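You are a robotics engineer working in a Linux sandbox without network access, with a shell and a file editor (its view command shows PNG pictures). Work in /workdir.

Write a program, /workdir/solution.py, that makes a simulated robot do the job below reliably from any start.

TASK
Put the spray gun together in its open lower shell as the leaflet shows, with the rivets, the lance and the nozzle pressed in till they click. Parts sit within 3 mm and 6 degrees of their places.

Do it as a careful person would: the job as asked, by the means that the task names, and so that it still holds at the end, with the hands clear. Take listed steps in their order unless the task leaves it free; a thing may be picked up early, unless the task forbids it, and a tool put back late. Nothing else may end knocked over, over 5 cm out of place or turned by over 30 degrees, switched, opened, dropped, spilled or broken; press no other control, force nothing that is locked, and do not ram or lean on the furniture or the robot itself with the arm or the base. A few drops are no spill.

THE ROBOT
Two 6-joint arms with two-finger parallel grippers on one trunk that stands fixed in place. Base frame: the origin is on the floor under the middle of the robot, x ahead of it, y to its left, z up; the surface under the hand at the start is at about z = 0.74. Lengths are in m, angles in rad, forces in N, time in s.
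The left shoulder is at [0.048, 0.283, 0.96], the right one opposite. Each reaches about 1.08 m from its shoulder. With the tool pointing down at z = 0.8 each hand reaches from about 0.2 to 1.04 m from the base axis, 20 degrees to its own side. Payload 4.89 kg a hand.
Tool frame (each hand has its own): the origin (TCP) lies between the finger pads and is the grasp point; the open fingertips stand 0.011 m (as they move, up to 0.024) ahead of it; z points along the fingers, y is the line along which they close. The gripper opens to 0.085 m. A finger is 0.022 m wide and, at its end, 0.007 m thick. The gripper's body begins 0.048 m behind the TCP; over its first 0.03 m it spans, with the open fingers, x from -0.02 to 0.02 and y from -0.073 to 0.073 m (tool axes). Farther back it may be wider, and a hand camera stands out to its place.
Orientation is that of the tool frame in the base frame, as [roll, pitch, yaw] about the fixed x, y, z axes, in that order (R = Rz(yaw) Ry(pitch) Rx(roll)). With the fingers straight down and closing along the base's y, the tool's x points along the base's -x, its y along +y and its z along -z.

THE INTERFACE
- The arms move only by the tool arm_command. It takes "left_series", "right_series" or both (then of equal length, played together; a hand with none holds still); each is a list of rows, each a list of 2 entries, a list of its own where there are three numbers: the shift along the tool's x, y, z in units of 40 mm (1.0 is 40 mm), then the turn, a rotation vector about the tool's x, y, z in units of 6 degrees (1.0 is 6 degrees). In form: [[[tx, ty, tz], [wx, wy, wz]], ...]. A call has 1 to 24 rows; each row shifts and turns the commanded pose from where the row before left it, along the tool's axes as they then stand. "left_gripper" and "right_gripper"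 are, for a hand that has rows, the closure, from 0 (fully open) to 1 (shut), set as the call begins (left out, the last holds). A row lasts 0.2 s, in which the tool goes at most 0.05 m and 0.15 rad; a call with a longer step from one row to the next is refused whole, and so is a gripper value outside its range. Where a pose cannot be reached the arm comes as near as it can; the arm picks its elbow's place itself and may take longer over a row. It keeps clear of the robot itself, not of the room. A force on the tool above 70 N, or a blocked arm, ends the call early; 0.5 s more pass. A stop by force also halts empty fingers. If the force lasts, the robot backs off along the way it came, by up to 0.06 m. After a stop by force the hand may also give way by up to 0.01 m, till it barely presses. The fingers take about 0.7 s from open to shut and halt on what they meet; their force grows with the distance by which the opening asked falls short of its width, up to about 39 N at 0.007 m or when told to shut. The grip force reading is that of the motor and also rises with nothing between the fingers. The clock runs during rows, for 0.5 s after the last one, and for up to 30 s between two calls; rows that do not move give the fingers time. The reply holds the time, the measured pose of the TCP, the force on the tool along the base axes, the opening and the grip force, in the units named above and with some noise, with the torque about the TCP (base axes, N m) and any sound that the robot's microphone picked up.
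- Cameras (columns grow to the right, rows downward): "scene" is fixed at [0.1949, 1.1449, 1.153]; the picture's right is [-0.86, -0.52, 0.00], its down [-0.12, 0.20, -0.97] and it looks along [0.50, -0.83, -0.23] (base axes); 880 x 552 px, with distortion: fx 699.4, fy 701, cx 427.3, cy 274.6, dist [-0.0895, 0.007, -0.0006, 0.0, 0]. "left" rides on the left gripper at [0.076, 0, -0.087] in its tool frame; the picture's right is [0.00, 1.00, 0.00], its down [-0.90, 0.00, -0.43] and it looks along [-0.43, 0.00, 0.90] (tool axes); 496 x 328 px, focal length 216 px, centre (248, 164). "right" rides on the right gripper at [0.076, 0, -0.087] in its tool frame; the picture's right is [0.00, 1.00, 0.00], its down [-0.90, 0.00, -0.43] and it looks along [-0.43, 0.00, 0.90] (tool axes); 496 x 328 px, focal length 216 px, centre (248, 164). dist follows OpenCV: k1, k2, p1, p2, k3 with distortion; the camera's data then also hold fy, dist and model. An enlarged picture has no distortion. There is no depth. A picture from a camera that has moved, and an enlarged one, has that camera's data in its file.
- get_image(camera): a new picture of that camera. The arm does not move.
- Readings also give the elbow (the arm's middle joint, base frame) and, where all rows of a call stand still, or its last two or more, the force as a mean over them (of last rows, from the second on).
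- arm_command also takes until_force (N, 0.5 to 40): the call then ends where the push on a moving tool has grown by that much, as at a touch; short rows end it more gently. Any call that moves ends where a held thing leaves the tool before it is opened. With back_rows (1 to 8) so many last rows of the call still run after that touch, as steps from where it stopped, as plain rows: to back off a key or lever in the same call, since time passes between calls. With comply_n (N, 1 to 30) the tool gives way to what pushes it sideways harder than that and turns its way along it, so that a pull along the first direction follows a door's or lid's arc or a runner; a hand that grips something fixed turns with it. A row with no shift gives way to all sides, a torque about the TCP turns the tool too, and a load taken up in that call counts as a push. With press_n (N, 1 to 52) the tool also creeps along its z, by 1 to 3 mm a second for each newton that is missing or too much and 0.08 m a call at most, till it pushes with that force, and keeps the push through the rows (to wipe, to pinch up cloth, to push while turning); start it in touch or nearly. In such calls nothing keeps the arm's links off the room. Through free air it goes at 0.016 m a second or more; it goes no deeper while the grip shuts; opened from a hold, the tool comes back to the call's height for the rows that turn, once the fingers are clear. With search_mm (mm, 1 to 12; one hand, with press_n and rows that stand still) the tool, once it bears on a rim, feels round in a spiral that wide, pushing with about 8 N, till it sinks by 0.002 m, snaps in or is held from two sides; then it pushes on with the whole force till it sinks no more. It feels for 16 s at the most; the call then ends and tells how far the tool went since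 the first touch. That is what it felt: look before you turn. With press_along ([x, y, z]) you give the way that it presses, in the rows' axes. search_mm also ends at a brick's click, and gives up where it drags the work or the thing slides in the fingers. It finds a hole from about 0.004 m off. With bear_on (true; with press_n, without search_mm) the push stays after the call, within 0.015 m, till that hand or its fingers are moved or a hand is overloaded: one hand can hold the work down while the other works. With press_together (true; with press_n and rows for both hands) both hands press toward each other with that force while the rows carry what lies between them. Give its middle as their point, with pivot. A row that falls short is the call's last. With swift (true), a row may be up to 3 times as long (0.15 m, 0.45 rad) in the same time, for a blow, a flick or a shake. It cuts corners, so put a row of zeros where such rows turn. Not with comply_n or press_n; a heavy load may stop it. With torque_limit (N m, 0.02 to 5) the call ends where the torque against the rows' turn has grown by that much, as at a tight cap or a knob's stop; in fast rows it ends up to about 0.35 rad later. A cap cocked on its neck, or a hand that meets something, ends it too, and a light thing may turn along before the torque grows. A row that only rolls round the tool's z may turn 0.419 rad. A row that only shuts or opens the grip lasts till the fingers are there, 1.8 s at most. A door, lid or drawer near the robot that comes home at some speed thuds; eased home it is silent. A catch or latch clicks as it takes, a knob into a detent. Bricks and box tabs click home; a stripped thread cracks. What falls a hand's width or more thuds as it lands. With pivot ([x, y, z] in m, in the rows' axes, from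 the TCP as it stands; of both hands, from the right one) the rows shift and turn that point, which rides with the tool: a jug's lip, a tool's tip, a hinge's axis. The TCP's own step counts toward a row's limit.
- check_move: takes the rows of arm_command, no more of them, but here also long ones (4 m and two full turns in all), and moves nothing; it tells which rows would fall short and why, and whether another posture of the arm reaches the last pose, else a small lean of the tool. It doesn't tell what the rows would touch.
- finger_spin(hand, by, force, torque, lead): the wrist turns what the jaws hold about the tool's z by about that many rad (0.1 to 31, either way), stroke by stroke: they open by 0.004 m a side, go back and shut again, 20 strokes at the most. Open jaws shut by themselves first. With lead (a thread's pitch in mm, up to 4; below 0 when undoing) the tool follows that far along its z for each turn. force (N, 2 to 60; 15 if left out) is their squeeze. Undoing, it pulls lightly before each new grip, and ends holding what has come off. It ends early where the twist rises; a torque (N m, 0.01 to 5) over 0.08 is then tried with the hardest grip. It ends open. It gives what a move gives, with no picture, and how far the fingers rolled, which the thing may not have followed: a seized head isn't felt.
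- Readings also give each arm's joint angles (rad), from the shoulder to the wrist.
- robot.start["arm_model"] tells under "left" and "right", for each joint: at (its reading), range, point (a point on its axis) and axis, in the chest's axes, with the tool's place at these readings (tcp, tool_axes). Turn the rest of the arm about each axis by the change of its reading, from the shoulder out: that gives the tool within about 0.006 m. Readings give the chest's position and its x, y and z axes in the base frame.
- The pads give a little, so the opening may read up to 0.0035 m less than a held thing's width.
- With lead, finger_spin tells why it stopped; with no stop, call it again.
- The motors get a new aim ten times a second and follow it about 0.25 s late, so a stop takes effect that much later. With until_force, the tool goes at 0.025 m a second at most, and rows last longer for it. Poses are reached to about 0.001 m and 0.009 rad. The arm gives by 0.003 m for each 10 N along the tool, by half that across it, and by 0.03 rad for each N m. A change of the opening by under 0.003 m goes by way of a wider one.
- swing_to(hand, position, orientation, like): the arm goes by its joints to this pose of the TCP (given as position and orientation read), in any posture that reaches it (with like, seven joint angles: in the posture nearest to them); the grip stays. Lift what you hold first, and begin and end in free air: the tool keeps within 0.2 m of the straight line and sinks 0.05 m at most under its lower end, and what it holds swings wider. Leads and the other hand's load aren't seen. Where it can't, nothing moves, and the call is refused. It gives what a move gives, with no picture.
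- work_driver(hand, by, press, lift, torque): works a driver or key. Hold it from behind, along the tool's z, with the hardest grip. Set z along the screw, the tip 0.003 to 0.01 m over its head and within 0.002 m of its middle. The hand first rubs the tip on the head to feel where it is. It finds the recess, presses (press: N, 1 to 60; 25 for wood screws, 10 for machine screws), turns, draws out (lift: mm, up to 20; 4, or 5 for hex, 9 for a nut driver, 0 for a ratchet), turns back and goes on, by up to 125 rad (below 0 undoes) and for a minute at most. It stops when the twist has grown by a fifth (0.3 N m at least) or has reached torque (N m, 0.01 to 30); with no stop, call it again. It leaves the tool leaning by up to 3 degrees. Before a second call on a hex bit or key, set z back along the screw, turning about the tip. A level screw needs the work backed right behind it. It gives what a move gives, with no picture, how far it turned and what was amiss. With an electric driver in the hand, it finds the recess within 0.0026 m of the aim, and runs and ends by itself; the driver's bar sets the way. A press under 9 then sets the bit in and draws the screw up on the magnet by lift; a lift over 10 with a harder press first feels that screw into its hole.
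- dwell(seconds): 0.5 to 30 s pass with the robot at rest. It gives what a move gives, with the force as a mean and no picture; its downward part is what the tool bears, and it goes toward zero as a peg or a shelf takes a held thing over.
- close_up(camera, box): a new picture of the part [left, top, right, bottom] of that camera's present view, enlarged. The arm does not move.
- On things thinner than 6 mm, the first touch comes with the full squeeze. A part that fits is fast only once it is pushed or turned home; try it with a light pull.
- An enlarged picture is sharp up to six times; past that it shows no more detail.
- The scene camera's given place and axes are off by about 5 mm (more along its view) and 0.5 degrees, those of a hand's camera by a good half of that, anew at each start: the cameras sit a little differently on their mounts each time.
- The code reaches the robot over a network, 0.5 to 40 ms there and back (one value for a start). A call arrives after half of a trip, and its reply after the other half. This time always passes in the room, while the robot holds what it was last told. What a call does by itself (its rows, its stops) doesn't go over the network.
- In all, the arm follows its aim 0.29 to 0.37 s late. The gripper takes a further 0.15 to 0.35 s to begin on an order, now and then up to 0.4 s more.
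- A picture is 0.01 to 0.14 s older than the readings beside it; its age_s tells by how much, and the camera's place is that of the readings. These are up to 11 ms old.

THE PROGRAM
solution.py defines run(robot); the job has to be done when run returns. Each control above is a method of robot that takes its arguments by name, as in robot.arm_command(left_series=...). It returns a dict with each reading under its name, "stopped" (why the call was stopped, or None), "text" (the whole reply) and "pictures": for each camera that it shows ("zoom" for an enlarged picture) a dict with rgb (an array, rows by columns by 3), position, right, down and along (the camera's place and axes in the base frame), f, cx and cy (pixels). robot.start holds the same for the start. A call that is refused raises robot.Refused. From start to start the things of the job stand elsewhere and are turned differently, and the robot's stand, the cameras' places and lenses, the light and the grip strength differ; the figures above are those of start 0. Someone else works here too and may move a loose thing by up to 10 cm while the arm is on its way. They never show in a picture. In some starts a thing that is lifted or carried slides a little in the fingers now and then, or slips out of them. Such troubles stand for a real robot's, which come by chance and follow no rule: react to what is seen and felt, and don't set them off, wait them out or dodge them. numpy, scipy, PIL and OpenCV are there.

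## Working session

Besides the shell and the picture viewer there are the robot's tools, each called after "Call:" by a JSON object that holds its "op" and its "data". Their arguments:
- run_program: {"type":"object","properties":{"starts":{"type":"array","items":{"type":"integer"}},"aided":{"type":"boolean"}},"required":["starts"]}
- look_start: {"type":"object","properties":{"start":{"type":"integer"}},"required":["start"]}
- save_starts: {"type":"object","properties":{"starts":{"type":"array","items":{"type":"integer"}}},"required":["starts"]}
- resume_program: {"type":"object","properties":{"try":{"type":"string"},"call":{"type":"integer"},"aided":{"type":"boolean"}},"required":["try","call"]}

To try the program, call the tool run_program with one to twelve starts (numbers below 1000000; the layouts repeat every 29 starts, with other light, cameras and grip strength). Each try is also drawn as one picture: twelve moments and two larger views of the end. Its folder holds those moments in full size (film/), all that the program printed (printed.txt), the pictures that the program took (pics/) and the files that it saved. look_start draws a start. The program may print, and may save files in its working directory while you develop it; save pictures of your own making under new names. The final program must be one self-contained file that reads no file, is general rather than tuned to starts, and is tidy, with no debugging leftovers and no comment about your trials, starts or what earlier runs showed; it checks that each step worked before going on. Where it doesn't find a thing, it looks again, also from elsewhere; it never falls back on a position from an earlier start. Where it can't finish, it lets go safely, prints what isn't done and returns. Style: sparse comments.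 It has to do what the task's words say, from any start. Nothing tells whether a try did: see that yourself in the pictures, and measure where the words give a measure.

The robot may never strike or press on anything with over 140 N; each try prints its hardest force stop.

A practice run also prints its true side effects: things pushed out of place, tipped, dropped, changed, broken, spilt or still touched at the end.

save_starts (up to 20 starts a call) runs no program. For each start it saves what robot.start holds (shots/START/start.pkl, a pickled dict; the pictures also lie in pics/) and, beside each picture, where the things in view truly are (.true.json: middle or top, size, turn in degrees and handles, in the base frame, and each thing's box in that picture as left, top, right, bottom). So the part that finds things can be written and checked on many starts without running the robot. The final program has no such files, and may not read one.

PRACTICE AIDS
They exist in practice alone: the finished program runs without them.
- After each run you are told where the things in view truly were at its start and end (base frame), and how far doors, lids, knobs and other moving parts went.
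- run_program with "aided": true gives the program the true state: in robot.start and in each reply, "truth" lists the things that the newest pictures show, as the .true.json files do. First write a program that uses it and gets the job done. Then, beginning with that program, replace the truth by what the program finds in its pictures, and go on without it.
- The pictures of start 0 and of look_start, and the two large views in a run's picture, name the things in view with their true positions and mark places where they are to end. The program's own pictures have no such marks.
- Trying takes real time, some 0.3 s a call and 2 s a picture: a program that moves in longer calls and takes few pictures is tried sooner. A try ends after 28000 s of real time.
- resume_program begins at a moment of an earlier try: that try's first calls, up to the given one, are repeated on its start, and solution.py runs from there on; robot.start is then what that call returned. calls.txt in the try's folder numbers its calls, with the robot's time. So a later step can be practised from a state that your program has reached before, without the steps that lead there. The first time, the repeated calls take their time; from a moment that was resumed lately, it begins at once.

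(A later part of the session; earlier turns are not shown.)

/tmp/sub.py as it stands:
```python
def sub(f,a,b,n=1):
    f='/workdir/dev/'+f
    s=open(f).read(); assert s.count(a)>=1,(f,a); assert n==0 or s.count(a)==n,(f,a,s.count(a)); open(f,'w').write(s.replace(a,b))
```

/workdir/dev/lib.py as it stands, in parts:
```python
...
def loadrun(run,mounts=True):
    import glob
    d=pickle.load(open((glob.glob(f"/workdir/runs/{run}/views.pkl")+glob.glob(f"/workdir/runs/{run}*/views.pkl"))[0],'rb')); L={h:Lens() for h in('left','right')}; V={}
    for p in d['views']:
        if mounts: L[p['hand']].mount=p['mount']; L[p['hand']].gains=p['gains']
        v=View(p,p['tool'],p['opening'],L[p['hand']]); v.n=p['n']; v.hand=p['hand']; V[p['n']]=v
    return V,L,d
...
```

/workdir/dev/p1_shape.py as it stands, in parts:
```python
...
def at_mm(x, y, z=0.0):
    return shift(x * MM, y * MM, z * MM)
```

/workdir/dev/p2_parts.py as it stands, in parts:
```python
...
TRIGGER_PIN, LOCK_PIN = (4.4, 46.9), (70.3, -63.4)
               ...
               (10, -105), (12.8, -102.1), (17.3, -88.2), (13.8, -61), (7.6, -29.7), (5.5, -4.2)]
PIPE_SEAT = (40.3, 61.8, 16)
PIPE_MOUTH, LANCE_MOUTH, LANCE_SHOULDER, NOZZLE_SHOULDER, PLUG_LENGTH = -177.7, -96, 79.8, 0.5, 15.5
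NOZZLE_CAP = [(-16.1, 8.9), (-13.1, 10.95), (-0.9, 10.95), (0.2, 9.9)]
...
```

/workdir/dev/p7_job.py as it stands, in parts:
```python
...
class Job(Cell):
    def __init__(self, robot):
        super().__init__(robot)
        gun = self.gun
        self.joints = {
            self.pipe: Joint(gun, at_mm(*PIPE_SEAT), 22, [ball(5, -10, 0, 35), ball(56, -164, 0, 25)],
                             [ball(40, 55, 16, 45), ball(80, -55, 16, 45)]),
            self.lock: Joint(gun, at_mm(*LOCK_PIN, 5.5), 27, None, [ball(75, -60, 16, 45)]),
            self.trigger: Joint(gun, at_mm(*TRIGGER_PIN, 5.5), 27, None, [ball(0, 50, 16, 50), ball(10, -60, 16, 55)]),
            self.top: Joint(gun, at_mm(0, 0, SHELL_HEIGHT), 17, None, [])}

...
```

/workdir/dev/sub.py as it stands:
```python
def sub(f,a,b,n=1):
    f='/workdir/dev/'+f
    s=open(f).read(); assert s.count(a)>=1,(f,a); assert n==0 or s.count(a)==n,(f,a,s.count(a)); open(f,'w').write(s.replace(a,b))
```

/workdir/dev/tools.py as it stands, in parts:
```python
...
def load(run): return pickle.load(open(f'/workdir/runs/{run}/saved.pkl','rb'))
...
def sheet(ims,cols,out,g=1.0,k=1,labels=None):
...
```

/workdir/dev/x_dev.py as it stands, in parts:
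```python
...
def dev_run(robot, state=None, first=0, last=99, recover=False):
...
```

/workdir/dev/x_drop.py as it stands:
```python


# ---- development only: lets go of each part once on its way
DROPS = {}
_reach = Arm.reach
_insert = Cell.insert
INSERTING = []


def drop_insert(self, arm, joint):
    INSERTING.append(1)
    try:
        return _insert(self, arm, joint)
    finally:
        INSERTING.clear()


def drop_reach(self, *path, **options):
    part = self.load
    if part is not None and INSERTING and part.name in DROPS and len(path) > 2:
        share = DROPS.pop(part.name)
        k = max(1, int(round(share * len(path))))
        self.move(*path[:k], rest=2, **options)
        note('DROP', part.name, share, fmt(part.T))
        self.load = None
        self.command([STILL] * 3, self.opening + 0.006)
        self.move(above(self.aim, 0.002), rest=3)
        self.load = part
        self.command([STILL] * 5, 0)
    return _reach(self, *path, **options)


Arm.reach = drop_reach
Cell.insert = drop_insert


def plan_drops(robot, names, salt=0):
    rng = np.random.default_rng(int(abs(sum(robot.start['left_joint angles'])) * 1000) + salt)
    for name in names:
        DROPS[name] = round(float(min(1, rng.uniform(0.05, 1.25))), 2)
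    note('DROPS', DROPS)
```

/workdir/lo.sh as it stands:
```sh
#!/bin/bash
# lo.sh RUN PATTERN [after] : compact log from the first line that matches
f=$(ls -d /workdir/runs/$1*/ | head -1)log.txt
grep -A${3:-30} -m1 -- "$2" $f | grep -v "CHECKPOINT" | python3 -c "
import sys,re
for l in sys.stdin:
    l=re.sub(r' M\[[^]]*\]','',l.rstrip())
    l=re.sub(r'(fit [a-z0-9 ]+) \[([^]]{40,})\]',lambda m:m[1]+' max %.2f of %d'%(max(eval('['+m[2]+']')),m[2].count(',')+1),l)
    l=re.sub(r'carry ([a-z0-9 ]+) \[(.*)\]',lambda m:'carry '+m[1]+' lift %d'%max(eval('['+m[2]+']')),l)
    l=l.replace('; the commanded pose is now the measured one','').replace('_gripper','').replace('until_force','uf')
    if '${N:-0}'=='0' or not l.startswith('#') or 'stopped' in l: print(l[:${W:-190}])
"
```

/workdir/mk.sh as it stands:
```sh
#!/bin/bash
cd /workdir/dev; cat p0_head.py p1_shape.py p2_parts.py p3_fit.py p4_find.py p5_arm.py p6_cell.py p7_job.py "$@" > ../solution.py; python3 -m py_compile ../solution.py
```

```bash
cd /workdir && N=1 W=170 ./lo.sh 040 MISHAP 400 | grep -v "AFTER\|sight\|carry\|  off\|pressed\|snap" | head -50
```

```text
   MISHAP resumed
   fit rivet 2 max 0.27 of 12 [711.85 29.71 798.16 yaw -176.26 tilt -57.29 0.02] [14.38, -0.13, -0.21, 0.01, -0.0, -0.0]
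   guesses rivet 2 [(0.78, '[753.37 28.58 746.39 yaw 180.00 tilt -8.27 0.00]'), (0.65, '[720.97 28.58 746.39 yaw 0.00 tilt -8.27 0.00]'), (0.62, '[746.37 29.08 746.39 yaw
   fit rivet 2 max 0.61 of 12 [752.56 29.03 746.39 yaw -178.75 tilt -8.27 0.00] [65.9, 0.46, -41.23, -1.12, -81.35, 0.94]
   aside rivet 2 right [766.86 -76.86 746.39 yaw 135.00 tilt -8.27 0.00] [755.63 29.10 766.74 yaw 1.25 tilt -1.70 0.00] [769.03 -79.03 766.74 yaw -45.00 tilt -1.70 0.00]
   fit rivet 2 [0.73, 0.68] [751.33 28.91 746.39 yaw -179.38 tilt -8.27 0.00] [1.22, 0.1, 0.18, 0.09, -0.0, -0.62]
#308 t474.7 r n4 {'uf': 3} p[769.1, -79.3, 767.2] F[0.4, 0.2, 0.5] w12.2 g32 stopped in row 4 (right hand): |
   fit rivet 2 [0.83, 0.81] [766.75 -77.59 746.39 yaw 133.49 tilt -8.27 0.00] [-0.44, 0.59, -0.06, 0.22, -0.0, -1.49]
   choose rivet 2 [99.   99.   99.   99.    0.34  0.    0.  ]
   fit rivet 2 [0.87, 0.74] [767.08 -77.66 746.39 yaw 133.46 tilt -8.27 0.00] [-0.27, -0.19, -0.04, 0.0, -0.0, -0.03]
#326 t506.6 r n12 {'uf': 6} p[650.4, 68.4, 797.4] F[-0.1, -0.6, 0.3] w12.2 g31 stopped in row 9 (right hand): |
   in rivet 2 8.4 [-8.36, 0.56, 0.01, -0.08, 0.12, 0.06]
   seated rivet 2 [0.92 0.78] [0.0, -0.53, 0.83, -0.14, -0.01, 0.0]
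   choose rivet 3 [0. 0. 0. 0. 0. 0. 0.]
   fit rivet 3 [0.88, 0.86] [930.37 -208.93 770.16 yaw -5.87 tilt -57.30 0.00] [0.0, -0.04, -0.34, 0.12, 0.0, 0.0]
   DROP rivet 3 0.6 [860.67 -65.81 792.86 yaw -90.22 tilt -57.30 0.03]
   MISHAP the rivet 3 slipped
   fit rivet 3 max 0.22 of 8 [861.04 -71.37 757.40 yaw -1.43 tilt -57.28 0.03] [37.26, 5.24, -0.1, -0.17, 1.42, -0.0]
   guesses rivet 3 [(1.12, '[859.97 -88.82 746.39 yaw 90.00 tilt -8.27 0.00]'), (0.82, '[911.47 -128.92 768.39 yaw -90.00 tilt -8.27 0.00]'), (0.7, '[861.15 -68.57 746.39
   fit rivet 3 [0.53, 0.52, 0.5, 0.49] [859.88 -88.89 746.39 yaw 87.00 tilt -8.27 -0.00] [48.28, 22.76, 0.96, 75.09, -62.0, -64.97]
   choose rivet 3 [99. 99. 99. 99.  0.  0.  0.]
   fit rivet 3 [0.82, 0.82] [859.05 -88.75 746.39 yaw 86.93 tilt -8.27 0.00] [0.1, 0.84, 0.01, 0.01, -0.0, -0.06]
#372 t583.9 r n12 {'uf': 6} p[806.7, 12.2, 798.2] F[0.4, -0.1, -0.1] w12.6 g32 stopped in row 10 (right hand): |
   in rivet 3 7.8 [-7.77, -0.39, -0.18, -0.23, 0.1, -0.09]
   seated rivet 3 [0.85 0.92] [0.0, -0.07, 0.78, 0.12, -0.01, 0.0]
   choose rivet 4 [0. 0. 0. 0. 0. 0. 0.]
   fit rivet 4 [0.88, 0.88] [930.29 -244.85 770.16 yaw 46.54 tilt -57.30 -0.00] [0.0, -0.12, 0.04, 0.08, 0.0, -0.0]
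   DROP rivet 4 0.5 [790.19 -135.39 792.16 yaw 89.97 tilt -57.30 -0.03]
   MISHAP the rivet 4 slipped
   fit rivet 4 max 0.25 of 8 [791.11 -132.71 766.16 yaw 89.96 tilt -57.30 -0.03] [27.8, -2.66, -0.72, 0.01, 0.0, 0.0]
   guesses rivet 4 [(0.9, '[798.71 -109.27 746.39 yaw -110.00 tilt -8.27 0.00]'), (0.8, '[790.57 -131.00 746.39 yaw 70.00 tilt -8.27 0.00]'), (0.64, '[796.58 -103.33 746.
   fit rivet 4 max 0.51 of 12 [796.97 -110.73 746.39 yaw -104.50 tilt -8.27 -0.00] [47.58, -24.63, -6.59, -61.51, -68.78, 53.23]
   aside rivet 4 right [800.00 -120.30 746.39 yaw -90.00 tilt -8.27 0.00] [797.74 -107.76 766.74 yaw 75.50 tilt -1.70 -0.00] [800.00 -117.23 766.74 yaw 90.00 tilt -1.70 0
   fit rivet 4 [0.84, 0.84] [797.43 -110.66 746.39 yaw -106.52 tilt -8.27 -0.00] [-0.18, 0.42, -0.03, 0.29, -0.0, -2.0]
#411 t653.1 r n4 {'uf': 3} p[800.4, -117.8, 766.0] F[-1.2, 0.7, 1.5] w12.0 g32 stopped in row 4 (right hand): |
   fit rivet 4 [0.83, 0.83] [800.73 -120.94 746.39 yaw -90.56 tilt -8.27 0.00] [0.63, 0.73, 0.09, 0.08, -0.0, -0.55]
   choose rivet 4 [99.  99.  99.  99.   7.   0.8  0. ]
   fit rivet 4 [0.85, 0.71] [800.48 -120.17 746.39 yaw -90.61 tilt -8.27 0.00] [-0.76, -0.26, -0.11, 0.01, -0.0, -0.06]
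#438 t694.5 r n12 {'uf': 6} p[654.6, -42.6, 796.4] F[-0.9, -0.2, 0.6] w12.6 g32 stopped in row 9 (right hand): |
   in rivet 4 7.7 [-7.72, -0.26, -0.21, -0.37, -0.01, 0.22]
   seated rivet 4 [0.9  0.86] [0.0, -0.05, 1.22, 0.16, -0.01, 0.0]
   choose rivet 5 [0. 0. 0. 0. 0. 0. 0.]
   fit rivet 5 [0.82, 0.82] [930.28 -280.94 770.16 yaw 1.06 tilt -57.30 -0.00] [0.0, -0.03, 0.36, 0.0, 0.0, -0.0]
#456 t728.5 r n22 {} p[770.6, -98.9, 816.2] F[-1.1, 0.4, 0.1] w0.0 g23 stopped in row 19 (right hand): the held thing left the tool|
   MISHAP the rivet 5 slipped
   fit rivet 5 max 0.02 of 8 [773.38 -96.53 792.56 yaw -90.05 tilt -57.30 0.03] [-0.0, -2.39, -3.29, -0.02, 0.0, -0.0]
   guesses rivet 5 [(0.74, '[820.98 -152.77 746.39 yaw 150.00 tilt -8.27 0.00]'), (0.66, '[820.28 -153.42 746.39 yaw 180.00 tilt -8.27 0.00]'), (0.52, '[821.43 -150.82 74
   fit rivet 5 max 0.62 of 16 [812.14 -147.75 766.16 yaw -65.25 tilt -57.30 0.00] [26.43, 48.71, -42.19, -0.34, 0.0, -0.03]
   choose rivet 5 [0. 0. 0. 0. 0. 0. 0.]
   fit rivet 5 [0.69, 0.78] [811.56 -146.79 766.16 yaw -166.28 tilt -57.30 0.00] [0.0, -0.96, 0.58, 0.04, -0.0, -0.0]
```

```bash
cd /workdir && W=175 ./lo.sh 039_start23 "choose trigger lock" 60 | grep -v "^#.* n[0-9]* {} " | head -30; grep calibrate runs/039_start23/log.txt;  W=175 ./lo.sh 039_start24 "choose trigger lock" 30 | grep -v "^#.* n[0-9]* {} " | head -12; grep calibrate runs/039_start24/log.txt
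```

```text
   choose trigger lock [0. 0. 0. 0. 0. 0.]
#77 t95.9 l n24 {'left': 0.0} p[665.5, 412.4, 859.1] F[-0.2, 0.1, -0.3] w85.1 g0
#78 t96.7 l n1 {'left': 0.0} p[665.6, 412.4, 859.1] F[-0.7, -0.1, -0.4] w85.1 g0
   fit trigger lock [0.94, 0.94] [660.03 391.59 740.31 yaw -101.44 tilt -0.00 0.00] [0.43, -0.2, 0.0, 0.0, 0.0, -0.03]
#80 t98.7 l n6 {'left': 0.71} p[664.2, 412.5, 805.3] F[0.2, 0.1, 0.3] w24.4 g0
#82 t102.5 l n9 {'uf': 5} p[663.0, 411.0, 773.5] F[-0.8, -0.5, 0.0] w24.4 g0
#84 t106.5 l n7 {'left': 1.0} p[663.7, 411.5, 775.9] F[-0.5, 0.1, 0.0] w8.9 g43
   off [0.24, -0.35, 0.59, -0.03, -0.11, 0.02]
   carry trigger lock lift 25
#85 t108.2 l n5 {'uf': 15} p[664.8, 411.6, 798.8] F[0.0, -0.3, 0.6] w8.9 g43
   sight trigger lock [0.91 0.73] in hand [0.56, -0.05, -0.69, 0.04, 0.12, -0.04] host [-0.34, 0.19, -0.0, 0.0, 0.0, -0.17]
#92 t121.0 l n12 {'uf': 6} p[793.9, -26.8, 801.7] F[-1.3, 0.6, 0.0] w8.9 g42 stopped in row 5 (left hand): |
   in trigger lock 21.0 [0.25, 0.4, 21.0, 0.11, -0.01, 0.07]
   sight trigger lock [0.95 0.75] in hand [0.32, -0.01, -0.53, -0.0, -0.16, -0.05] host [-1.18, 0.65, -0.0, -0.0, 0.0, -0.31]
#99 t128.6 l n12 {'uf': 6} p[793.9, -24.9, 801.2] F[-0.3, 0.3, 0.0] w8.9 g43 stopped in row 5 (left hand): |
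   in trigger lock 21.2 [0.48, 0.54, 21.18, 0.36, -0.42, -0.1]
   sight trigger lock [0.95 0.74] in hand [0.13, 0.0, -0.21, -0.01, 0.11, -0.02] host [-0.62, 0.48, -0.0, 0.0, 0.0, -0.18]
#105 t134.6 l n12 {'uf': 6} p[794.6, -24.4, 801.5] F[0.4, 0.1, 0.3] w8.9 g43 stopped in row 5 (left hand): |
   in trigger lock 21.6 [1.01, 0.78, 21.64, -0.01, -0.28, -0.1]
   sight trigger lock [0.94 0.74] in hand [0.05, -0.02, -0.09, 0.03, 0.14, -0.06] host [-0.23, 0.36, -0.0, 0.0, 0.0, -0.14]
#115 t146.3 l n12 {'uf': 6} p[793.4, -23.7, 801.6] F[-0.6, -0.4, 0.1] w8.9 g42 stopped in row 5 (left hand): |
   in trigger lock 21.8 [0.42, -0.39, 21.77, 0.09, -0.12, -0.07]
   sight trigger lock [0.93 0.74] in hand [0.01, -0.02, -0.03, 0.03, 0.09, -0.05] host [-0.95, -0.35, -0.0, -0.0, 0.0, -0.48]
#120 t152.4 l n12 {'uf': 6} p[792.7, -22.7, 781.7] F[-0.2, 0.0, -0.3] w8.9 g42 stopped in row 12 (left hand): |
   in trigger lock 1.9 [0.82, 0.08, 1.92, 0.11, -0.17, 0.31]
#121 t154.8 l n7 {'left': 0.8} p[792.6, -22.8, 781.7] F[-0.1, 0.1, -0.2] w16.9 g0
#123 t158.2 l n7 {'left': 0.0} p[791.5, -22.0, 856.5] F[-0.6, 0.0, 0.3] w85.1 g0
   seated trigger lock [0.94 0.85] [0.51, 0.03, 0.0, 0.0, -0.01, 0.65]
   choose trigger [0. 0. 0. 0.]
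#126 t163.5 l n22 {'left': 0.0} p[701.8, 276.7, 859.5] F[0.8, 0.4, 0.8] w85.1 g0
   calibrate right [0.95 0.98 0.95 0.96] [729.19 -255.88 740.31 yaw -86.25 tilt -0.00 -0.00] [1.21, 0.43, 4.47, 0.04, 0.01, -0.15]
   calibrate left [0.93 0.94 0.93 0.93] [844.50 35.44 740.26 yaw -76.91 tilt -0.00 -0.00] [-0.18, -0.02, -1.53, -0.25, 0.06, 0.14]
   choose trigger lock [0. 0. 0. 0. 0. 0.]
#72 t89.6 l n24 {'left': 0.0} p[785.6, 417.0, 858.8] F[-0.5, 0.8, 0.1] w85.3 g0
#73 t90.4 l n1 {'left': 0.0} p[785.6, 417.0, 858.8] F[-0.4, -0.4, -0.5] w85.3 g0
   fit trigger lock [0.94, 0.94] [776.70 398.17 740.23 yaw -119.10 tilt -0.00 -0.00] [0.68, -0.07, 0.0, 0.0, 0.0, -0.01]
#75 t92.4 l n6 {'left': 0.71} p[786.4, 416.3, 804.7] F[0.6, -0.6, -0.2] w24.5 g0
#76 t94.8 l n9 {'uf': 5} p[785.8, 416.5, 774.0] F[0.5, 0.0, 0.5] w24.5 g0
#77 t97.2 l n7 {'left': 1.0} p[785.9, 416.5, 774.0] F[0.0, -0.2, 0.0] w9.0 g20
   off [0.5, -0.88, -1.23, -0.03, -0.23, -0.19]
   carry trigger lock lift 26
#78 t98.9 l n5 {'uf': 15} p[785.9, 416.5, 795.9] F[-1.5, 0.4, -0.5] w9.0 g20
   sight trigger lock [0.93 0.77] in hand [0.62, -0.01, -0.63, -0.01, 0.21, -0.02] host [-0.14, -0.33, -0.0, 0.0, 0.0, -0.08]
#86 t113.3 l n12 {'uf': 6} p[742.9, -38.2, 799.2] F[-0.6, 0.3, 0.7] w9.0 g20 stopped in row 5 (left hand): |
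   calibrate right [0.95 0.97 0.93 0.97] [763.70 -269.54 740.23 yaw -91.83 tilt -0.00 -0.00] [1.79, 0.85, -2.99, 0.0, 0.11, -0.08]
   calibrate left [0.92 0.88 0.91 0.94] [808.00 8.94 740.18 yaw -91.68 tilt -0.00 0.00] [-1.71, 1.3, -0.92, -0.12, -0.01, -0.02]
```

```bash
cd /workdir && cat > /tmp/t5.py <<'EOF'
import re,glob,numpy as np,collections
S=collections.defaultdict(list); I=collections.defaultdict(list)
for f in sorted(glob.glob('runs/02[6-9]*/log.txt')+glob.glob('runs/0[3-9]*/log.txt')):
    for l in open(f):
        m=re.match(r'   seated (.*?) \[[\d. ]+\] (\[.*\])',l)
        if m: S[re.sub(r' \d','',m[1]) if 'rivet' not in m[1] else m[1]].append(eval(m[2]))
        m=re.match(r'   in (.*?) ([-\d.]+) (\[.*\])',l)
        if m: I[re.sub(r' \d','',m[1])].append((float(m[2]),*eval(m[3]),f[5:16]))
for k,v in S.items():
    v=np.array(v); print('seated',k,len(v),np.median(v,0).round(2),v.std(0).round(2))
for k,v in I.items():
    a=np.array([x[:7] for x in v]); stuck=a[:,0]>{'rivet':12,'lance':5,'nozzle':5}.get(k,2.5)
    print('in',k,len(v),'stuck',stuck.sum(),'ok',np.median(a[~stuck],0).round(2),a[~stuck].std(0).round(2))
    for x in np.array(v,object)[stuck]: print('      ',*x)
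EOF
python3 /tmp/t5.py
```

```text
seated valve pipe 25 [-0.32  0.11  0.04 -0.01 -0.05 -0.02] [0.72 0.43 0.05 0.06 0.06 0.14]
seated trigger lock 26 [ 0.67 -0.02  0.    0.   -0.01  0.05] [0.22 0.06 0.   0.   0.   0.4 ]
seated trigger 22 [-0.3   0.61  0.01  0.01  0.    0.44] [0.09 0.07 0.01 0.01 0.02 0.38]
seated top shell 22 [0.24 0.22 0.02 0.03 0.03 0.13] [0.32 0.3  0.04 0.07 0.06 0.16]
seated rivet 1 23 [ 0.   -0.04  0.53 -0.03  0.    0.  ] [0.   0.21 0.24 0.25 0.   0.  ]
seated rivet 2 21 [ 0.   -0.14  0.66 -0.01  0.    0.  ] [0.   0.28 0.23 0.21 0.   0.  ]
seated rivet 3 23 [ 0.   -0.13  0.49  0.02  0.    0.  ] [0.   0.2  0.24 0.15 0.   0.  ]
seated rivet 4 23 [ 0.   -0.05  0.93  0.3   0.    0.  ] [0.   0.26 0.28 0.24 0.   0.  ]
seated rivet 5 23 [0.   0.13 0.59 0.28 0.   0.  ] [0.   0.22 0.23 0.23 0.   0.  ]
in valve pipe 29 stuck 4 ok [ 0.   -0.12  0.09  0.04 -0.09  0.2   0.01] [0.25 0.69 0.55 0.25 0.09 0.2  0.15]
       7.2 -0.37 1.35 7.24 0.16 0.21 -0.22 026_start11
       7.3 -1.34 0.55 7.34 0.01 -0.11 -0.09 026_start11
       7.3 -0.44 0.91 7.33 -0.13 0.23 -0.22 028_start10
       6.9 -0.21 1.81 6.87 -0.36 -0.01 0.09 028_start9/
in trigger lock 36 stuck 10 ok [ 0.8   0.2   0.2   0.82  0.06 -0.15  0.08] [0.51 0.49 0.39 0.52 0.13 0.19 0.22]
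       20.3 1.0 0.52 20.29 -0.09 0.24 0.2 027_start4/
       19.9 0.44 -0.08 19.94 -0.01 0.35 0.19 027_start4/
       21.0 1.87 0.13 21.0 -0.02 0.21 0.02 027_start4/
       21.3 0.56 0.2 21.34 -0.01 -0.12 0.15 027_start7/
       20.2 0.43 0.39 20.15 -0.14 -0.54 -0.21 028_start8/
       21.0 0.25 0.4 21.0 0.11 -0.01 0.07 039_start23
       21.2 0.48 0.54 21.18 0.36 -0.42 -0.1 039_start23
       21.6 1.01 0.78 21.64 -0.01 -0.28 -0.1 039_start23
       21.8 0.42 -0.39 21.77 0.09 -0.12 -0.07 039_start23
       20.4 0.21 -0.01 20.38 0.31 -0.13 0.21 039_start24
in trigger 25 stuck 3 ok [0.6  0.4  0.22 0.63 0.3  0.13 0.12] [0.23 0.48 0.53 0.22 0.16 0.16 0.22]
       20.5 0.61 -0.26 20.5 0.37 0.09 0.11 026_start11
       19.6 0.52 -0.25 19.63 0.4 -0.05 -0.09 028_start14
       21.2 0.2 1.63 21.16 0.31 -0.13 0.15 028_start9/
in top shell 22 stuck 0 ok [ 0.1  -0.18  0.16  0.06  0.14  0.08  0.02] [0.14 0.41 0.49 0.14 0.08 0.07 0.16]
in rivet 142 stuck 29 ok [ 0.2  -0.22 -0.01  0.14  0.03 -0.03 -0.04] [1.65 1.65 0.46 0.59 0.17 0.19 0.18]
       21.4 -21.43 1.92 0.85 0.25 -0.07 -0.06 026_start11
       21.4 -21.36 -0.67 0.69 -0.03 -0.23 0.22 027_start1/
       23.6 -23.57 -0.44 -0.8 -0.08 0.15 -0.08 027_start1/
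       23.7 -23.67 0.35 -1.22 0.05 0.37 0.19 027_start3/
       22.5 -22.47 -0.55 0.31 -0.04 -0.14 0.05 027_start3/
       20.7 -20.67 -0.58 -0.19 0.32 -0.14 -0.1 027_start4/
       21.8 -21.81 -0.41 0.03 0.23 -0.22 0.14 027_start6/
       23.7 -23.74 -0.24 -0.5 -0.14 -0.01 -0.1 027_start6/
       21.6 -21.64 0.01 -0.26 -0.26 0.29 0.28 027_start7/
       22.1 -22.08 -0.02 0.3 0.03 0.3 -0.2 027_start7/
       22.7 -22.73 -1.92 1.6 -0.12 0.18 -0.1 027_start7/
       24.3 -24.29 1.43 -1.16 0.29 -0.15 -0.35 027_start7/
       24.7 -24.72 -1.26 -1.54 0.27 -0.58 0.08 027_start7/
       23.4 -23.38 -0.02 -1.14 0.18 0.11 0.17 027_start7/
       20.9 -20.9 -0.41 0.33 0.12 -0.03 0.09 027_start7/
       23.3 -23.29 0.07 -1.13 -0.05 0.25 -0.18 027_start7/
       23.1 -23.1 -0.81 -0.69 0.11 0.17 -0.0 027_start7/
       21.5 -21.55 0.15 -1.4 -0.21 -0.11 0.37 028_start10
       21.5 -21.46 -0.77 0.27 0.03 0.28 0.17 028_start12
       22.7 -22.72 -0.02 0.14 0.0 -0.22 -0.18 028_start12
       21.9 -21.94 -0.38 -0.76 0.12 -0.37 0.08 028_start13
       21.5 -21.52 0.31 -0.2 -0.14 0.24 0.05 028_start13
       23.3 -23.34 0.39 -1.16 -0.14 -0.21 -0.12 028_start13
       24.0 -23.96 0.11 -1.06 0.16 0.1 -0.16 028_start14
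       20.7 -20.73 -0.38 -0.38 -0.14 0.07 -0.11 028_start14
       21.8 -21.77 0.19 -0.59 -0.01 0.06 -0.02 028_start14
       20.8 -20.83 0.02 0.28 -0.3 -0.33 -0.03 028_start9/
       21.6 -21.64 0.11 0.08 0.02 -0.41 0.16 028_start9/
       21.2 -21.17 -0.56 -0.0 -0.08 0.12 -0.06 028_start9/
in lance 21 stuck 0 ok [-1.7   1.72  0.06 -0.04  0.01 -0.11  0.03] [0.61 0.62 0.49 0.44 0.16 0.16 0.15]
in nozzle 23 stuck 0 ok [-0.3   0.26  0.01  0.04  0.03  0.16 -0.03] [1.16 1.15 0.42 0.55 0.17 0.19 0.18]
```

```bash
cd /workdir && cat > /tmp/e.py <<'EOF'
exec(open('/tmp/sub.py').read())
sub('p2_parts.py','''PIPE_SEAT = (40.3, 61.8, 16)
''','''PIPE_SEAT, LOCK_SEAT, TRIGGER_SEAT = (40.3, 61.8, 16), (70.9, -63.4, 5.5), (4.1, 47.5, 5.5)
''')
sub('p7_job.py','at_mm(*LOCK_PIN, 5.5)','at_mm(*LOCK_SEAT)')
sub('p7_job.py','at_mm(*TRIGGER_PIN, 5.5)','at_mm(*TRIGGER_SEAT)')
EOF
python3 /tmp/e.py; cat > dev/e13.py <<'EOF'


def run(robot):
    plan_drops(robot, ['trigger lock', 'rivet 1', 'rivet 2', 'rivet 3', 'rivet 4', 'rivet 5'], 1)
    dev_run(robot)
EOF
./mk.sh x_dev.py x_drop.py e13.py
```

```text
(no output)
```

Call:
{"op": "run_program", "data": {"starts": [26,27,28,32], "aided": true}}

```text
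start 26: the program ran to its end; ended at 582 s after 359 calls; force stops 0; side effects: none; picture: runs/041_start26/film.png
truly, at the start (base frame, m): lower gun shell middle [0.845, 0.052, 0.754], turned -95.0 degrees; gun valve pipe middle [0.798, 0.343, 0.751], turned 99.0 degrees; gun trigger middle [0.693, 0.328, 0.75], turned -91.0 degrees; trigger lock middle [0.808, 0.367, 0.75], turned -71.0 degrees; top gun shell middle [0.715, -0.19, 0.748], turned -91.0 degrees; push rivet middle [0.93, -0.137, 0.76], turned 180.0 degrees; push rivet middle [0.93, -0.173, 0.76], turned 180.0 degrees; push rivet middle [0.93, -0.209, 0.76], turned 180.0 degrees; push rivet middle [0.93, -0.245, 0.76], turned 180.0 degrees; push rivet middle [0.93, -0.281, 0.76], turned 180.0 degrees; short lance middle [0.69, 0.033, 0.751], turned 6.0 degrees; lance nozzle middle [0.93, -0.338, 0.773], turned -167.0 degrees; black lead middle [0.693, -0.436, 0.743]; black plug middle [0.78, -0.415, 0.746], turned -90.0 degrees; black plug middle [0.78, -0.457, 0.746], turned -90.0 degrees; red lead middle [0.697, -0.53, 0.743]
truly, at the end (base frame, m): lower gun shell middle [0.747, 0.05, 0.754], turned 91.0 degrees; gun valve pipe middle [0.771, 0.037, 0.756], turned -22.0 degrees; gun trigger middle [0.749, 0.059, 0.754], turned 91.0 degrees; trigger lock middle [0.811, 0.107, 0.755], turned 94.0 degrees; top gun shell middle [0.747, 0.051, 0.764], turned 91.0 degrees; push rivet middle [0.778, 0.085, 0.745], turned 93.0 degrees; push rivet middle [0.93, -0.173, 0.76], turned 180.0 degrees; push rivet middle [0.93, -0.209, 0.76], turned 180.0 degrees; push rivet middle [0.93, -0.245, 0.76], turned 180.0 degrees; push rivet middle [0.93, -0.281, 0.76], turned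 180.0 degrees; short lance middle [0.618, -0.19, 0.751], turned 15.0 degrees; lance nozzle middle [0.93, -0.338, 0.773], turned -167.0 degrees; black lead middle [0.693, -0.436, 0.743]; black plug middle [0.78, -0.415, 0.746], turned -90.0 degrees; red lead middle [0.697, -0.53, 0.743]; black plug middle [0.78, -0.457, 0.746], turned -90.0 degrees
the trigger lock slipped; trying again
the rivet 1 slipped; trying again
the rivet 1 was not gripped; trying again
the rivet 1 was not gripped; trying again
the rivet 1 was not gripped; trying again
the rivet 1 was not gripped; trying again
the rivet 1 was not gripped; trying again
the rivet 1 was not gripped; trying again
the rivet 1 was not gripped; trying again
trouble 6 pressing in rivet 1 Trouble('too much went wrong')

start 27: the program ran to its end; ended at 820 s after 517 calls; force stops 0; side effects: none; picture: runs/041_start27/film.png
truly, at the start (base frame, m): lower gun shell middle [0.853, 0.022, 0.754], turned -84.0 degrees; gun valve pipe middle [0.833, 0.311, 0.751], turned 82.0 degrees; gun trigger middle [0.698, 0.32, 0.75], turned -90.0 degrees; trigger lock middle [0.714, 0.392, 0.75], turned -132.0 degrees; top gun shell middle [0.781, -0.267, 0.748], turned -89.0 degrees; push rivet middle [0.93, -0.137, 0.76], turned 180.0 degrees; push rivet middle [0.93, -0.173, 0.76], turned 180.0 degrees; push rivet middle [0.93, -0.209, 0.76], turned 180.0 degrees; push rivet middle [0.93, -0.245, 0.76], turned 180.0 degrees; push rivet middle [0.93, -0.281, 0.76], turned 180.0 degrees; short lance middle [0.645, 0.105, 0.751], turned 25.0 degrees; lance nozzle middle [0.93, -0.338, 0.773], turned -167.0 degrees; green lead middle [0.701, -0.624, 0.743]; red lead middle [0.697, -0.53, 0.743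]
truly, at the end (base frame, m): lower gun shell middle [0.749, 0.048, 0.754], turned 90.0 degrees; gun valve pipe middle [0.772, 0.034, 0.756], turned -34.0 degrees; gun trigger middle [0.751, 0.058, 0.754], turned 91.0 degrees; trigger lock middle [0.813, 0.104, 0.755], turned 91.0 degrees; top gun shell middle [0.749, 0.048, 0.764], turned 90.0 degrees; push rivet middle [0.757, 0.104, 0.762], turned -160.0 degrees; push rivet middle [0.67, 0.069, 0.762], turned 179.0 degrees; push rivet middle [0.824, 0.01, 0.762], turned 177.0 degrees; push rivet middle [0.672, -0.042, 0.762], turned 179.0 degrees; push rivet middle [0.702, -0.021, 0.762], turned 163.0 degrees; short lance middle [0.687, -0.169, 0.756], turned -13.0 degrees; lance nozzle middle [0.688, -0.266, 0.756], turned 47.0 degrees; black lead middle [0.693, -0.436, 0.743]; black plug middle [0.78, -0.415, 0.746], turned -90.0 degrees; red lead middle [0.697, -0.53, 0.743]; black plug middle [0.78, -0.457, 0.746], turned -90.0 degrees
the trigger lock slipped; trying again
the rivet 1 slipped; trying again
the rivet 2 slipped; trying again
the rivet 3 slipped; trying again
the rivet 4 slipped; trying again
the rivet 5 slipped; trying again
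done 802.9 509

start 28: the program ran to its end; ended at 567 s after 368 calls; force stops 0; side effects: none; picture: runs/041_start28/film.png
truly, at the start (base frame, m): lower gun shell middle [0.864, 0.056, 0.754], turned -79.0 degrees; gun valve pipe middle [0.768, 0.347, 0.751], turned 98.0 degrees; gun trigger middle [0.745, 0.299, 0.75], turned -104.0 degrees; trigger lock middle [0.773, 0.369, 0.75], turned -81.0 degrees; top gun shell middle [0.736, -0.25, 0.748], turned -76.0 degrees; push rivet middle [0.93, -0.137, 0.76], turned 180.0 degrees; push rivet middle [0.93, -0.173, 0.76], turned 180.0 degrees; push rivet middle [0.93, -0.209, 0.76], turned 180.0 degrees; push rivet middle [0.93, -0.245, 0.76], turned 180.0 degrees; push rivet middle [0.93, -0.281, 0.76], turned 180.0 degrees; short lance middle [0.698, 0.083, 0.751], turned 10.0 degrees; lance nozzle middle [0.93, -0.338, 0.773], turned -167.0 degrees; green lead middle [0.701, -0.624, 0.743]; red lead middle [0.697, -0.53, 0.743]
truly, at the end (base frame, m): lower gun shell middle [0.748, 0.05, 0.754], turned 90.0 degrees; gun valve pipe middle [0.772, 0.036, 0.756], turned -22.0 degrees; gun trigger middle [0.75, 0.061, 0.754], turned 92.0 degrees; trigger lock middle [0.812, 0.106, 0.755], turned 90.0 degrees; top gun shell middle [0.748, 0.05, 0.764], turned 90.0 degrees; push rivet middle [0.783, 0.09, 0.745], turned 70.0 degrees; push rivet middle [0.93, -0.173, 0.76], turned 180.0 degrees; push rivet middle [0.93, -0.209, 0.76], turned 180.0 degrees; push rivet middle [0.93, -0.245, 0.76], turned 180.0 degrees; push rivet middle [0.93, -0.281, 0.76], turned 180.0 degrees; short lance middle [0.619, -0.19, 0.751], turned 15.0 degrees; lance nozzle middle [0.93, -0.338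, 0.773], turned -167.0 degrees; black lead middle [0.693, -0.436, 0.743]; black plug middle [0.78, -0.415, 0.746], turned -90.0 degrees; red lead middle [0.697, -0.53, 0.743]; black plug middle [0.78, -0.457, 0.746], turned -90.0 degrees
the trigger lock slipped; trying again
the rivet 1 slipped; trying again
trouble 6 pressing in rivet 1 Trouble('the rivet 1 was not found')

start 32: the program ran to its end; ended at 1020 s after 632 calls; force stops 0; side effects: none; picture: runs/041_start32/film.png
truly, at the start (base frame, m): lower gun shell middle [0.898, 0.009, 0.754], turned -92.0 degrees; gun valve pipe middle [0.818, 0.294, 0.751], turned 106.0 degrees; gun trigger middle [0.824, 0.259, 0.75], turned -54.0 degrees; trigger lock middle [0.636, 0.326, 0.75], turned -121.0 degrees; top gun shell middle [0.722, -0.269, 0.748], turned -86.0 degrees; push rivet middle [0.93, -0.137, 0.76], turned 180.0 degrees; push rivet middle [0.93, -0.173, 0.76], turned 180.0 degrees; push rivet middle [0.93, -0.209, 0.76], turned 180.0 degrees; push rivet middle [0.93, -0.245, 0.76], turned 180.0 degrees; push rivet middle [0.93, -0.281, 0.76], turned 180.0 degrees; short lance middle [0.667, 0.013, 0.751], turned -14.0 degrees; lance nozzle middle [0.93, -0.338, 0.773], turned -167.0 degrees; black lead middle [0.693, -0.436, 0.743]; black plug middle [0.78, -0.415, 0.746], turned -90.0 degrees; black plug middle [0.78, -0.457, 0.746], turned -90.0 degrees; red lead middle [0.697, -0.53, 0.743]
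truly, at the end (base frame, m): lower gun shell middle [0.751, 0.049, 0.754], turned 91.0 degrees; gun valve pipe middle [0.774, 0.035, 0.756], turned -33.0 degrees; gun trigger middle [0.752, 0.058, 0.754], turned 91.0 degrees; trigger lock middle [0.813, 0.106, 0.755], turned 93.0 degrees; top gun shell middle [0.751, 0.049, 0.764], turned 91.0 degrees; push rivet middle [0.757, 0.105, 0.762], turned 164.0 degrees; push rivet middle [0.671, 0.068, 0.762], turned -179.0 degrees; push rivet middle [0.826, 0.012, 0.762], turned 104.0 degrees; push rivet middle [0.675, -0.043, 0.762], turned 108.0 degrees; push rivet middle [0.705, -0.021, 0.762], turned 139.0 degrees; short lance middle [0.694, -0.17, 0.756], turned -24.0 degrees; lance nozzle middle [0.696, -0.267, 0.756], turned 133.0 degrees; black lead middle [0.693, -0.436, 0.743]; black plug middle [0.78, -0.415, 0.746], turned -90.0 degrees; red lead middle [0.697, -0.53, 0.743]; black plug middle [0.78, -0.457, 0.746], turned -90.0 degrees
the trigger lock slipped; trying again
the rivet 1 slipped; trying again
the rivet 1 was not gripped; trying again
the rivet 1 was not gripped; trying again
the rivet 2 slipped; trying again
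the rivet 3 slipped; trying again
the rivet 4 slipped; trying again
the rivet 4 was not gripped; trying again
the rivet 5 slipped; trying again
done 1003.3 624
```

```bash
cd /workdir; for f in runs/041*/log.txt; do echo $f; grep -E "DROP |MISHAP|TROUBLE|aside" $f | grep -v slipped | cut -c1-80 | uniq -c | sed 's/^ *1 *//' | head -16; done; python3 /tmp/st.py 041 | grep -A1 -o "rivets.*\|stuck [a-z ]*[0-9. ]*" | tr '\n' ' '
```

```text
runs/041_start26/log.txt
DROP trigger lock 0.58 [791.00 132.03 766.39 yaw -85.20 tilt 0.23 -0.09]
aside lance right [620.00 -190.45 752.24 yaw -90.00 tilt 0.00 0.00] [690.46 3
DROP rivet 1 0.91 [760.92 93.40 811.71 yaw -90.00 tilt -57.30 0.26]
aside rivet 1 right [824.85 -48.40 747.04 yaw 120.00 tilt -8.27 0.00] [789.85
MISHAP the rivet 1 was not gripped
aside rivet 1 right [824.85 -48.40 747.04 yaw 120.00 tilt -8.27 0.00] [789.92
MISHAP the rivet 1 was not gripped
aside rivet 1 right [824.85 -48.40 747.04 yaw 120.00 tilt -8.27 0.00] [796.18
MISHAP the rivet 1 was not gripped
aside rivet 1 right [824.85 -48.40 747.04 yaw 120.00 tilt -8.27 0.00] [783.52
MISHAP the rivet 1 was not gripped
aside rivet 1 right [824.85 -48.40 747.04 yaw 120.00 tilt -8.27 0.00] [783.44
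MISHAP the rivet 1 was not gripped
aside rivet 1 right [824.85 -48.40 747.04 yaw 120.00 tilt -8.27 0.00] [796.35
MISHAP the rivet 1 was not gripped
aside rivet 1 right [824.85 -48.40 747.04 yaw 120.00 tilt -8.27 0.00] [786.62
runs/041_start27/log.txt
DROP trigger lock 0.53 [753.52 147.24 765.45 yaw -106.11 tilt -0.11 -0.09]
aside lance right [640.12 -190.43 751.82 yaw -75.00 tilt 0.00 0.00] [645.46 1
DROP rivet 1 0.54 [830.68 1.60 810.79 yaw -90.22 tilt -57.30 0.20]
aside rivet 1 right [824.85 -48.40 746.62 yaw 120.00 tilt -8.27 0.00] [851.87
DROP rivet 2 0.48 [799.54 -50.74 791.98 yaw 128.11 tilt -57.30 -0.15]
DROP rivet 3 0.62 [861.91 -65.01 792.99 yaw -89.83 tilt -57.30 0.02]
DROP rivet 4 0.2 [871.70 -198.42 791.49 yaw 89.92 tilt -57.30 -0.21]
DROP rivet 5 0.99 [703.87 -19.72 802.09 yaw -90.25 tilt -57.30 0.03]
runs/041_start28/log.txt
DROP trigger lock 1.0 [813.77 -24.83 771.77 yaw -79.41 tilt 0.06 0.21]
aside trigger lock left [824.69 40.00 739.35 yaw -180.00 tilt 0.00 0.00] [810
aside lance right [620.00 -190.45 750.78 yaw -90.00 tilt 0.00 0.00] [698.79 8
DROP rivet 1 0.83 [781.86 70.28 804.16 yaw 60.86 tilt -57.30 -0.20]
TROUBLE pressing in rivet 1 the rivet 1 was not found
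runs/041_start32/log.txt
DROP trigger lock 1.0 [820.32 -50.62 772.94 yaw -79.99 tilt -0.06 -0.21]
aside lance right [699.57 -160.12 751.09 yaw -165.00 tilt 0.00 0.00] [667.76 
DROP rivet 1 0.86 [771.82 80.68 807.95 yaw -90.19 tilt -57.30 0.03]
aside rivet 1 right [766.86 -76.86 745.89 yaw 135.00 tilt -8.27 0.00] [750.45
MISHAP the rivet 1 was not gripped
aside rivet 1 right [842.51 -49.37 745.89 yaw 105.00 tilt -8.27 0.00] [750.78
MISHAP the rivet 1 was not gripped
aside rivet 1 right [780.00 -40.00 765.65 yaw 180.00 tilt -57.30 0.00] [764.9
DROP rivet 2 0.86 [690.93 48.88 810.65 yaw -89.83 tilt -57.30 0.09]
DROP rivet 3 0.69 [854.47 -52.09 791.45 yaw 89.95 tilt -57.30 -0.03]
aside rivet 3 right [837.49 -90.63 745.89 yaw -75.00 tilt -8.27 0.00] [854.34
DROP rivet 4 1.0 [672.48 -40.26 801.45 yaw 167.09 tilt -57.29 -0.09]
aside rivet 4 right [635.15 -108.40 745.89 yaw 60.00 tilt -8.27 0.00] [656.95
MISHAP the rivet 4 was not gripped
aside rivet 4 right [635.15 -108.40 745.89 yaw 60.00 tilt -8.27 0.00] [656.96
DROP rivet 5 0.98 [707.25 -19.82 810.96 yaw 129.95 tilt -57.30 -0.21]
stuck trigger 20.9  rivets 5 off: ['pipe -13,-24,16 -113', 'lock 56,-65,15 2', 'shell 1,-0,24 0', 'rivet 34,-32,5 2', 'rivet -226,-179,20 89', 'rivet -262,-178,20 89', 'rivet -298,-178,20 89', 'rivet -334,-177,20 89', 'lance -238,133,11 -76', 'nozzle -391,-176,33 102'] rivets 5 off: [] rivets 5 off: ['pipe -14,-24,16 -112', 'trigger 11,-2,14 2', 'rivet 40,-35,5 -20', 'rivet -223,-182,20 90', 'rivet -259,-182,20 90', 'rivet -295,-182,20 90', 'rivet -331,-182,20 90', 'lance -240,129,11 -75', 'nozzle -388,-182,33 103'] stuck trigger 21.7  stuck trigger 20.9  stuck trigger 21.6  rivets 5 off: ['lock 56,-63,15 2'] 
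```

```bash
cd /workdir && W=165 ./lo.sh 041_start26 "rivet 1 slipped" 22; echo; N=1 W=200 ./lo.sh 041_start28 "rivet 1 slipped" 12;  python3 - <<'EOF'
exec(open('/workdir/dev/lib.py').read())
ims=[];lab=[]
for s in (26,28,32):
    V,L,d=loadrun('041_start%d'%s)
    log=open('runs/041_start%d/log.txt'%s).read().split('\n')
    i=[k for k,l in enumerate(log) if 'rivet 1 slipped' in l][0]
    n=int(log[i+1].split()[-1]); ns=[k for k in sorted(V) if k>n][:3]
    ims+=[V[k].rgb for k in ns]; lab+=ns
tl.sheet(ims,3,'s1.png',0.7,0.85,lab)
EOF
```

```text
   MISHAP the rivet 1 slipped
#254 t382.3 r n4 {} p[756.1, 94.5, 874.4] F[0.7, -0.5, 0.8] w0.0 g31
#255 t384.2 r n6 {'right': 0.0} p[811.5, 30.9, 892.8] F[0.2, 0.0, 0.5] w85.2 g0
#257 t386.3 r n7 {'right': 0.0} p[786.2, 153.8, 900.6] F[0.2, -0.4, 0.2] w85.2 g0
   fit rivet 1 max 0.17 of 12 [765.43 100.15 766.81 yaw -89.96 tilt -57.30 0.26] [45.76, -7.16, -4.41, -0.04, 0.0, -0.0]
#259 t388.8 r n6 {'right': 0.0} p[793.7, 92.0, 868.6] F[0.6, 0.1, 0.6] w85.2 g0
   guesses rivet 1 [(0.77, '[787.64 80.84 747.04 yaw 160.00 tilt -8.27 0.00]'), (0.52, '[782.14 83.34 747.04 yaw 160.00 tilt -8.27 0.00]'), (0.47, '[796.57 76.97 747
#261 t391.7 r n7 {'right': 0.0} p[827.8, 22.9, 835.8] F[-0.5, -0.6, -0.3] w85.2 g0
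#263 t394.3 r n9 {'right': 0.0} p[802.6, 143.0, 845.3] F[-0.1, 0.2, -0.4] w85.2 g0
   fit rivet 1 max 0.75 of 8 [787.05 80.98 747.04 yaw 156.01 tilt -8.27 -0.00] [65.62, 11.92, -26.03, 19.57, -80.47, -17.3]
   aside rivet 1 right [824.85 -48.40 747.04 yaw 120.00 tilt -8.27 0.00] [789.85 79.73 767.39 yaw -23.99 tilt -1.70 -0.00] [826.38 -51.06 767.39 yaw -60.00 tilt -1.7
#265 t403.8 r n24 {'right': 0.0} p[791.6, 78.5, 852.0] F[-0.7, 0.7, 0.0] w85.2 g0
#266 t404.9 r n2 {'right': 0.0} p[791.6, 78.6, 852.1] F[0.6, 0.4, -0.3] w85.2 g0
   fit rivet 1 [0.8, 0.79] [786.87 80.79 747.04 yaw 158.49 tilt -8.27 -0.00] [0.08, 0.25, 0.01, -0.36, -0.0, 2.45]
#268 t406.9 r n6 {'right': 0.76} p[790.2, 79.5, 795.7] F[0.0, 0.4, 0.1] w20.4 g0
#269 t408.4 r n4 {} p[790.2, 79.6, 797.5] F[-0.1, -0.4, -0.6] w20.4 g0
#270 t409.9 r n9 {'uf': 5} p[790.8, 80.0, 786.3] F[-0.2, -0.4, 0.2] w20.4 g0 stopped in row 5 (right hand): |
#271 t411.2 r n3 {} p[790.4, 79.6, 788.1] F[-0.3, -0.2, 1.2] w20.4 g0
#272 t412.3 r n2 {} p[791.1, 78.2, 828.3] F[-0.2, -0.3, -0.4] w20.4 g0
   MISHAP the rivet 1 was not gripped
#273 t413.8 r n4 {} p[791.1, 78.5, 868.8] F[-0.1, 0.3, -0.2] w20.4 g0

   MISHAP the rivet 1 slipped
   fit rivet 1 max 0.20 of 12 [786.36 81.66 765.36 yaw 60.67 tilt -57.30 -0.20] [41.05, -11.42, -4.24, 0.18, 0.0, 0.0]
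   guesses rivet 1 [(0.63, '[792.20 85.30 745.58 yaw 160.00 tilt -8.27 0.00]'), (0.54, '[798.38 82.12 770.29 yaw 0.00 tilt -8.27 0.00]'), (0.49, '[815.40 71.67 745.58 yaw -80.00 tilt -8.27 0.00]'), (0
   fit rivet 1 max 0.42 of 16 [791.85 86.82 744.84 yaw 158.06 tilt -7.57 -0.07] [61.6, -16.49, -9.7, 18.21, -81.37, -15.72]
   guesses rivet 1 [(0.51, '[715.88 6.12 745.58 yaw 0.00 tilt -8.27 0.00]'), (0.49, '[721.77 12.57 745.58 yaw 100.00 tilt -8.27 0.00]'), (0.45, '[722.88 11.62 745.58 yaw 0.00 tilt -8.27 0.00]'), (0.46
```

View /workdir/pics/s1.png

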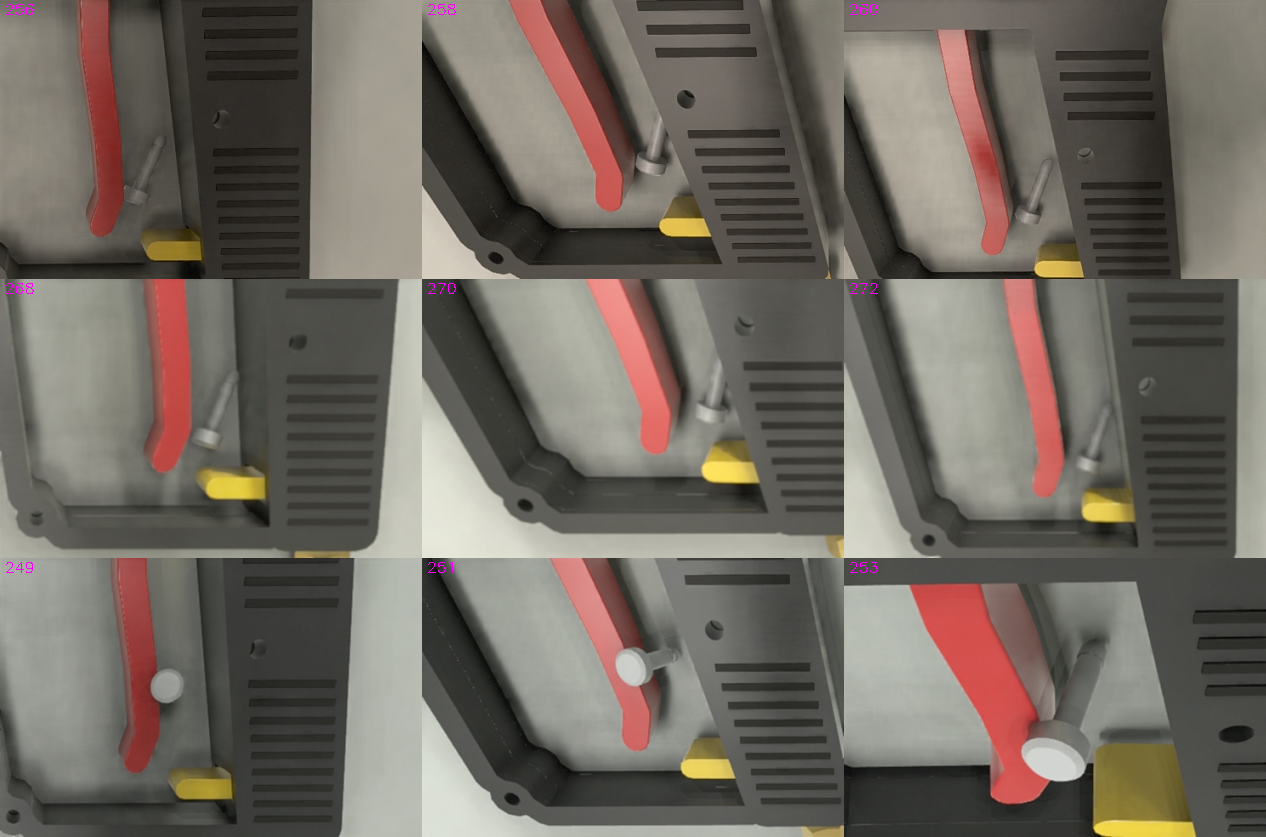

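```bash
cd /workdir && grep -h "choose" runs/02[6-9]*/log.txt runs/039*/log.txt runs/04*/log.txt | python3 -c "
import sys,re,collections
c=collections.Counter()
for l in sys.stdin:
    m=re.match(r'\s*choose (.*?) \[(.*)\]',l)
    if m:
        v=min(float(x) for x in m[2].split()); c[re.sub(r' \d','',m[1]),round(v,1)]+=1
print(sorted(c.items()))"; grep -h "'lower gun shell'" runs/041_start32/log.txt | head -1 | cut -c1-100; python3 - <<'EOF'
import json,glob
d=json.load(open(sorted(glob.glob('/workdir/shots/0/pics/*left.true.json'))[0]))
for t in (d if isinstance(d,list) else d.get('things',d))[:3]: print(t)
EOF
```

```text
[(('gun', 0.0), 53), (('gun', 0.3), 1), (('lower shell', 0.0), 8), (('rivet', 0.0), 149), (('rivet', 0.1), 1), (('top shell', 0.0), 64), (('trigger', 0.0), 35), (('trigger lock', 0.0), 30), (('valve pipe', 0.0), 28)]
   AFTER [('lower gun shell', [0.751, 0.049, 0.754], 91.0, 0), ('gun valve pipe', [0.774, 0.035, 0.7
{'name': 'lower gun shell', 'centre': [0.848, 0.013, 0.754], 'size': [0.213, 0.179, 0.028], 'yaw': -90.0, 'tilt': 0, 'foot_top_z': [0.74, 0.768], 'box': [77, 215, 197, 282]}
{'name': 'gun valve pipe', 'centre': [0.789, 0.301, 0.751], 'size': [0.022, 0.195, 0.247], 'yaw': 130.0, 'tilt': 90, 'foot_top_z': [0.74, 0.762], 'box': [203, 212, 332, 277]}
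{'name': 'gun trigger', 'centre': [0.775, 0.255, 0.75], 'size': [0.023, 0.112, 0.02], 'yaw': -80.0, 'tilt': 0, 'foot_top_z': [0.74, 0.76], 'box': [246, 199, 265, 249]}
```

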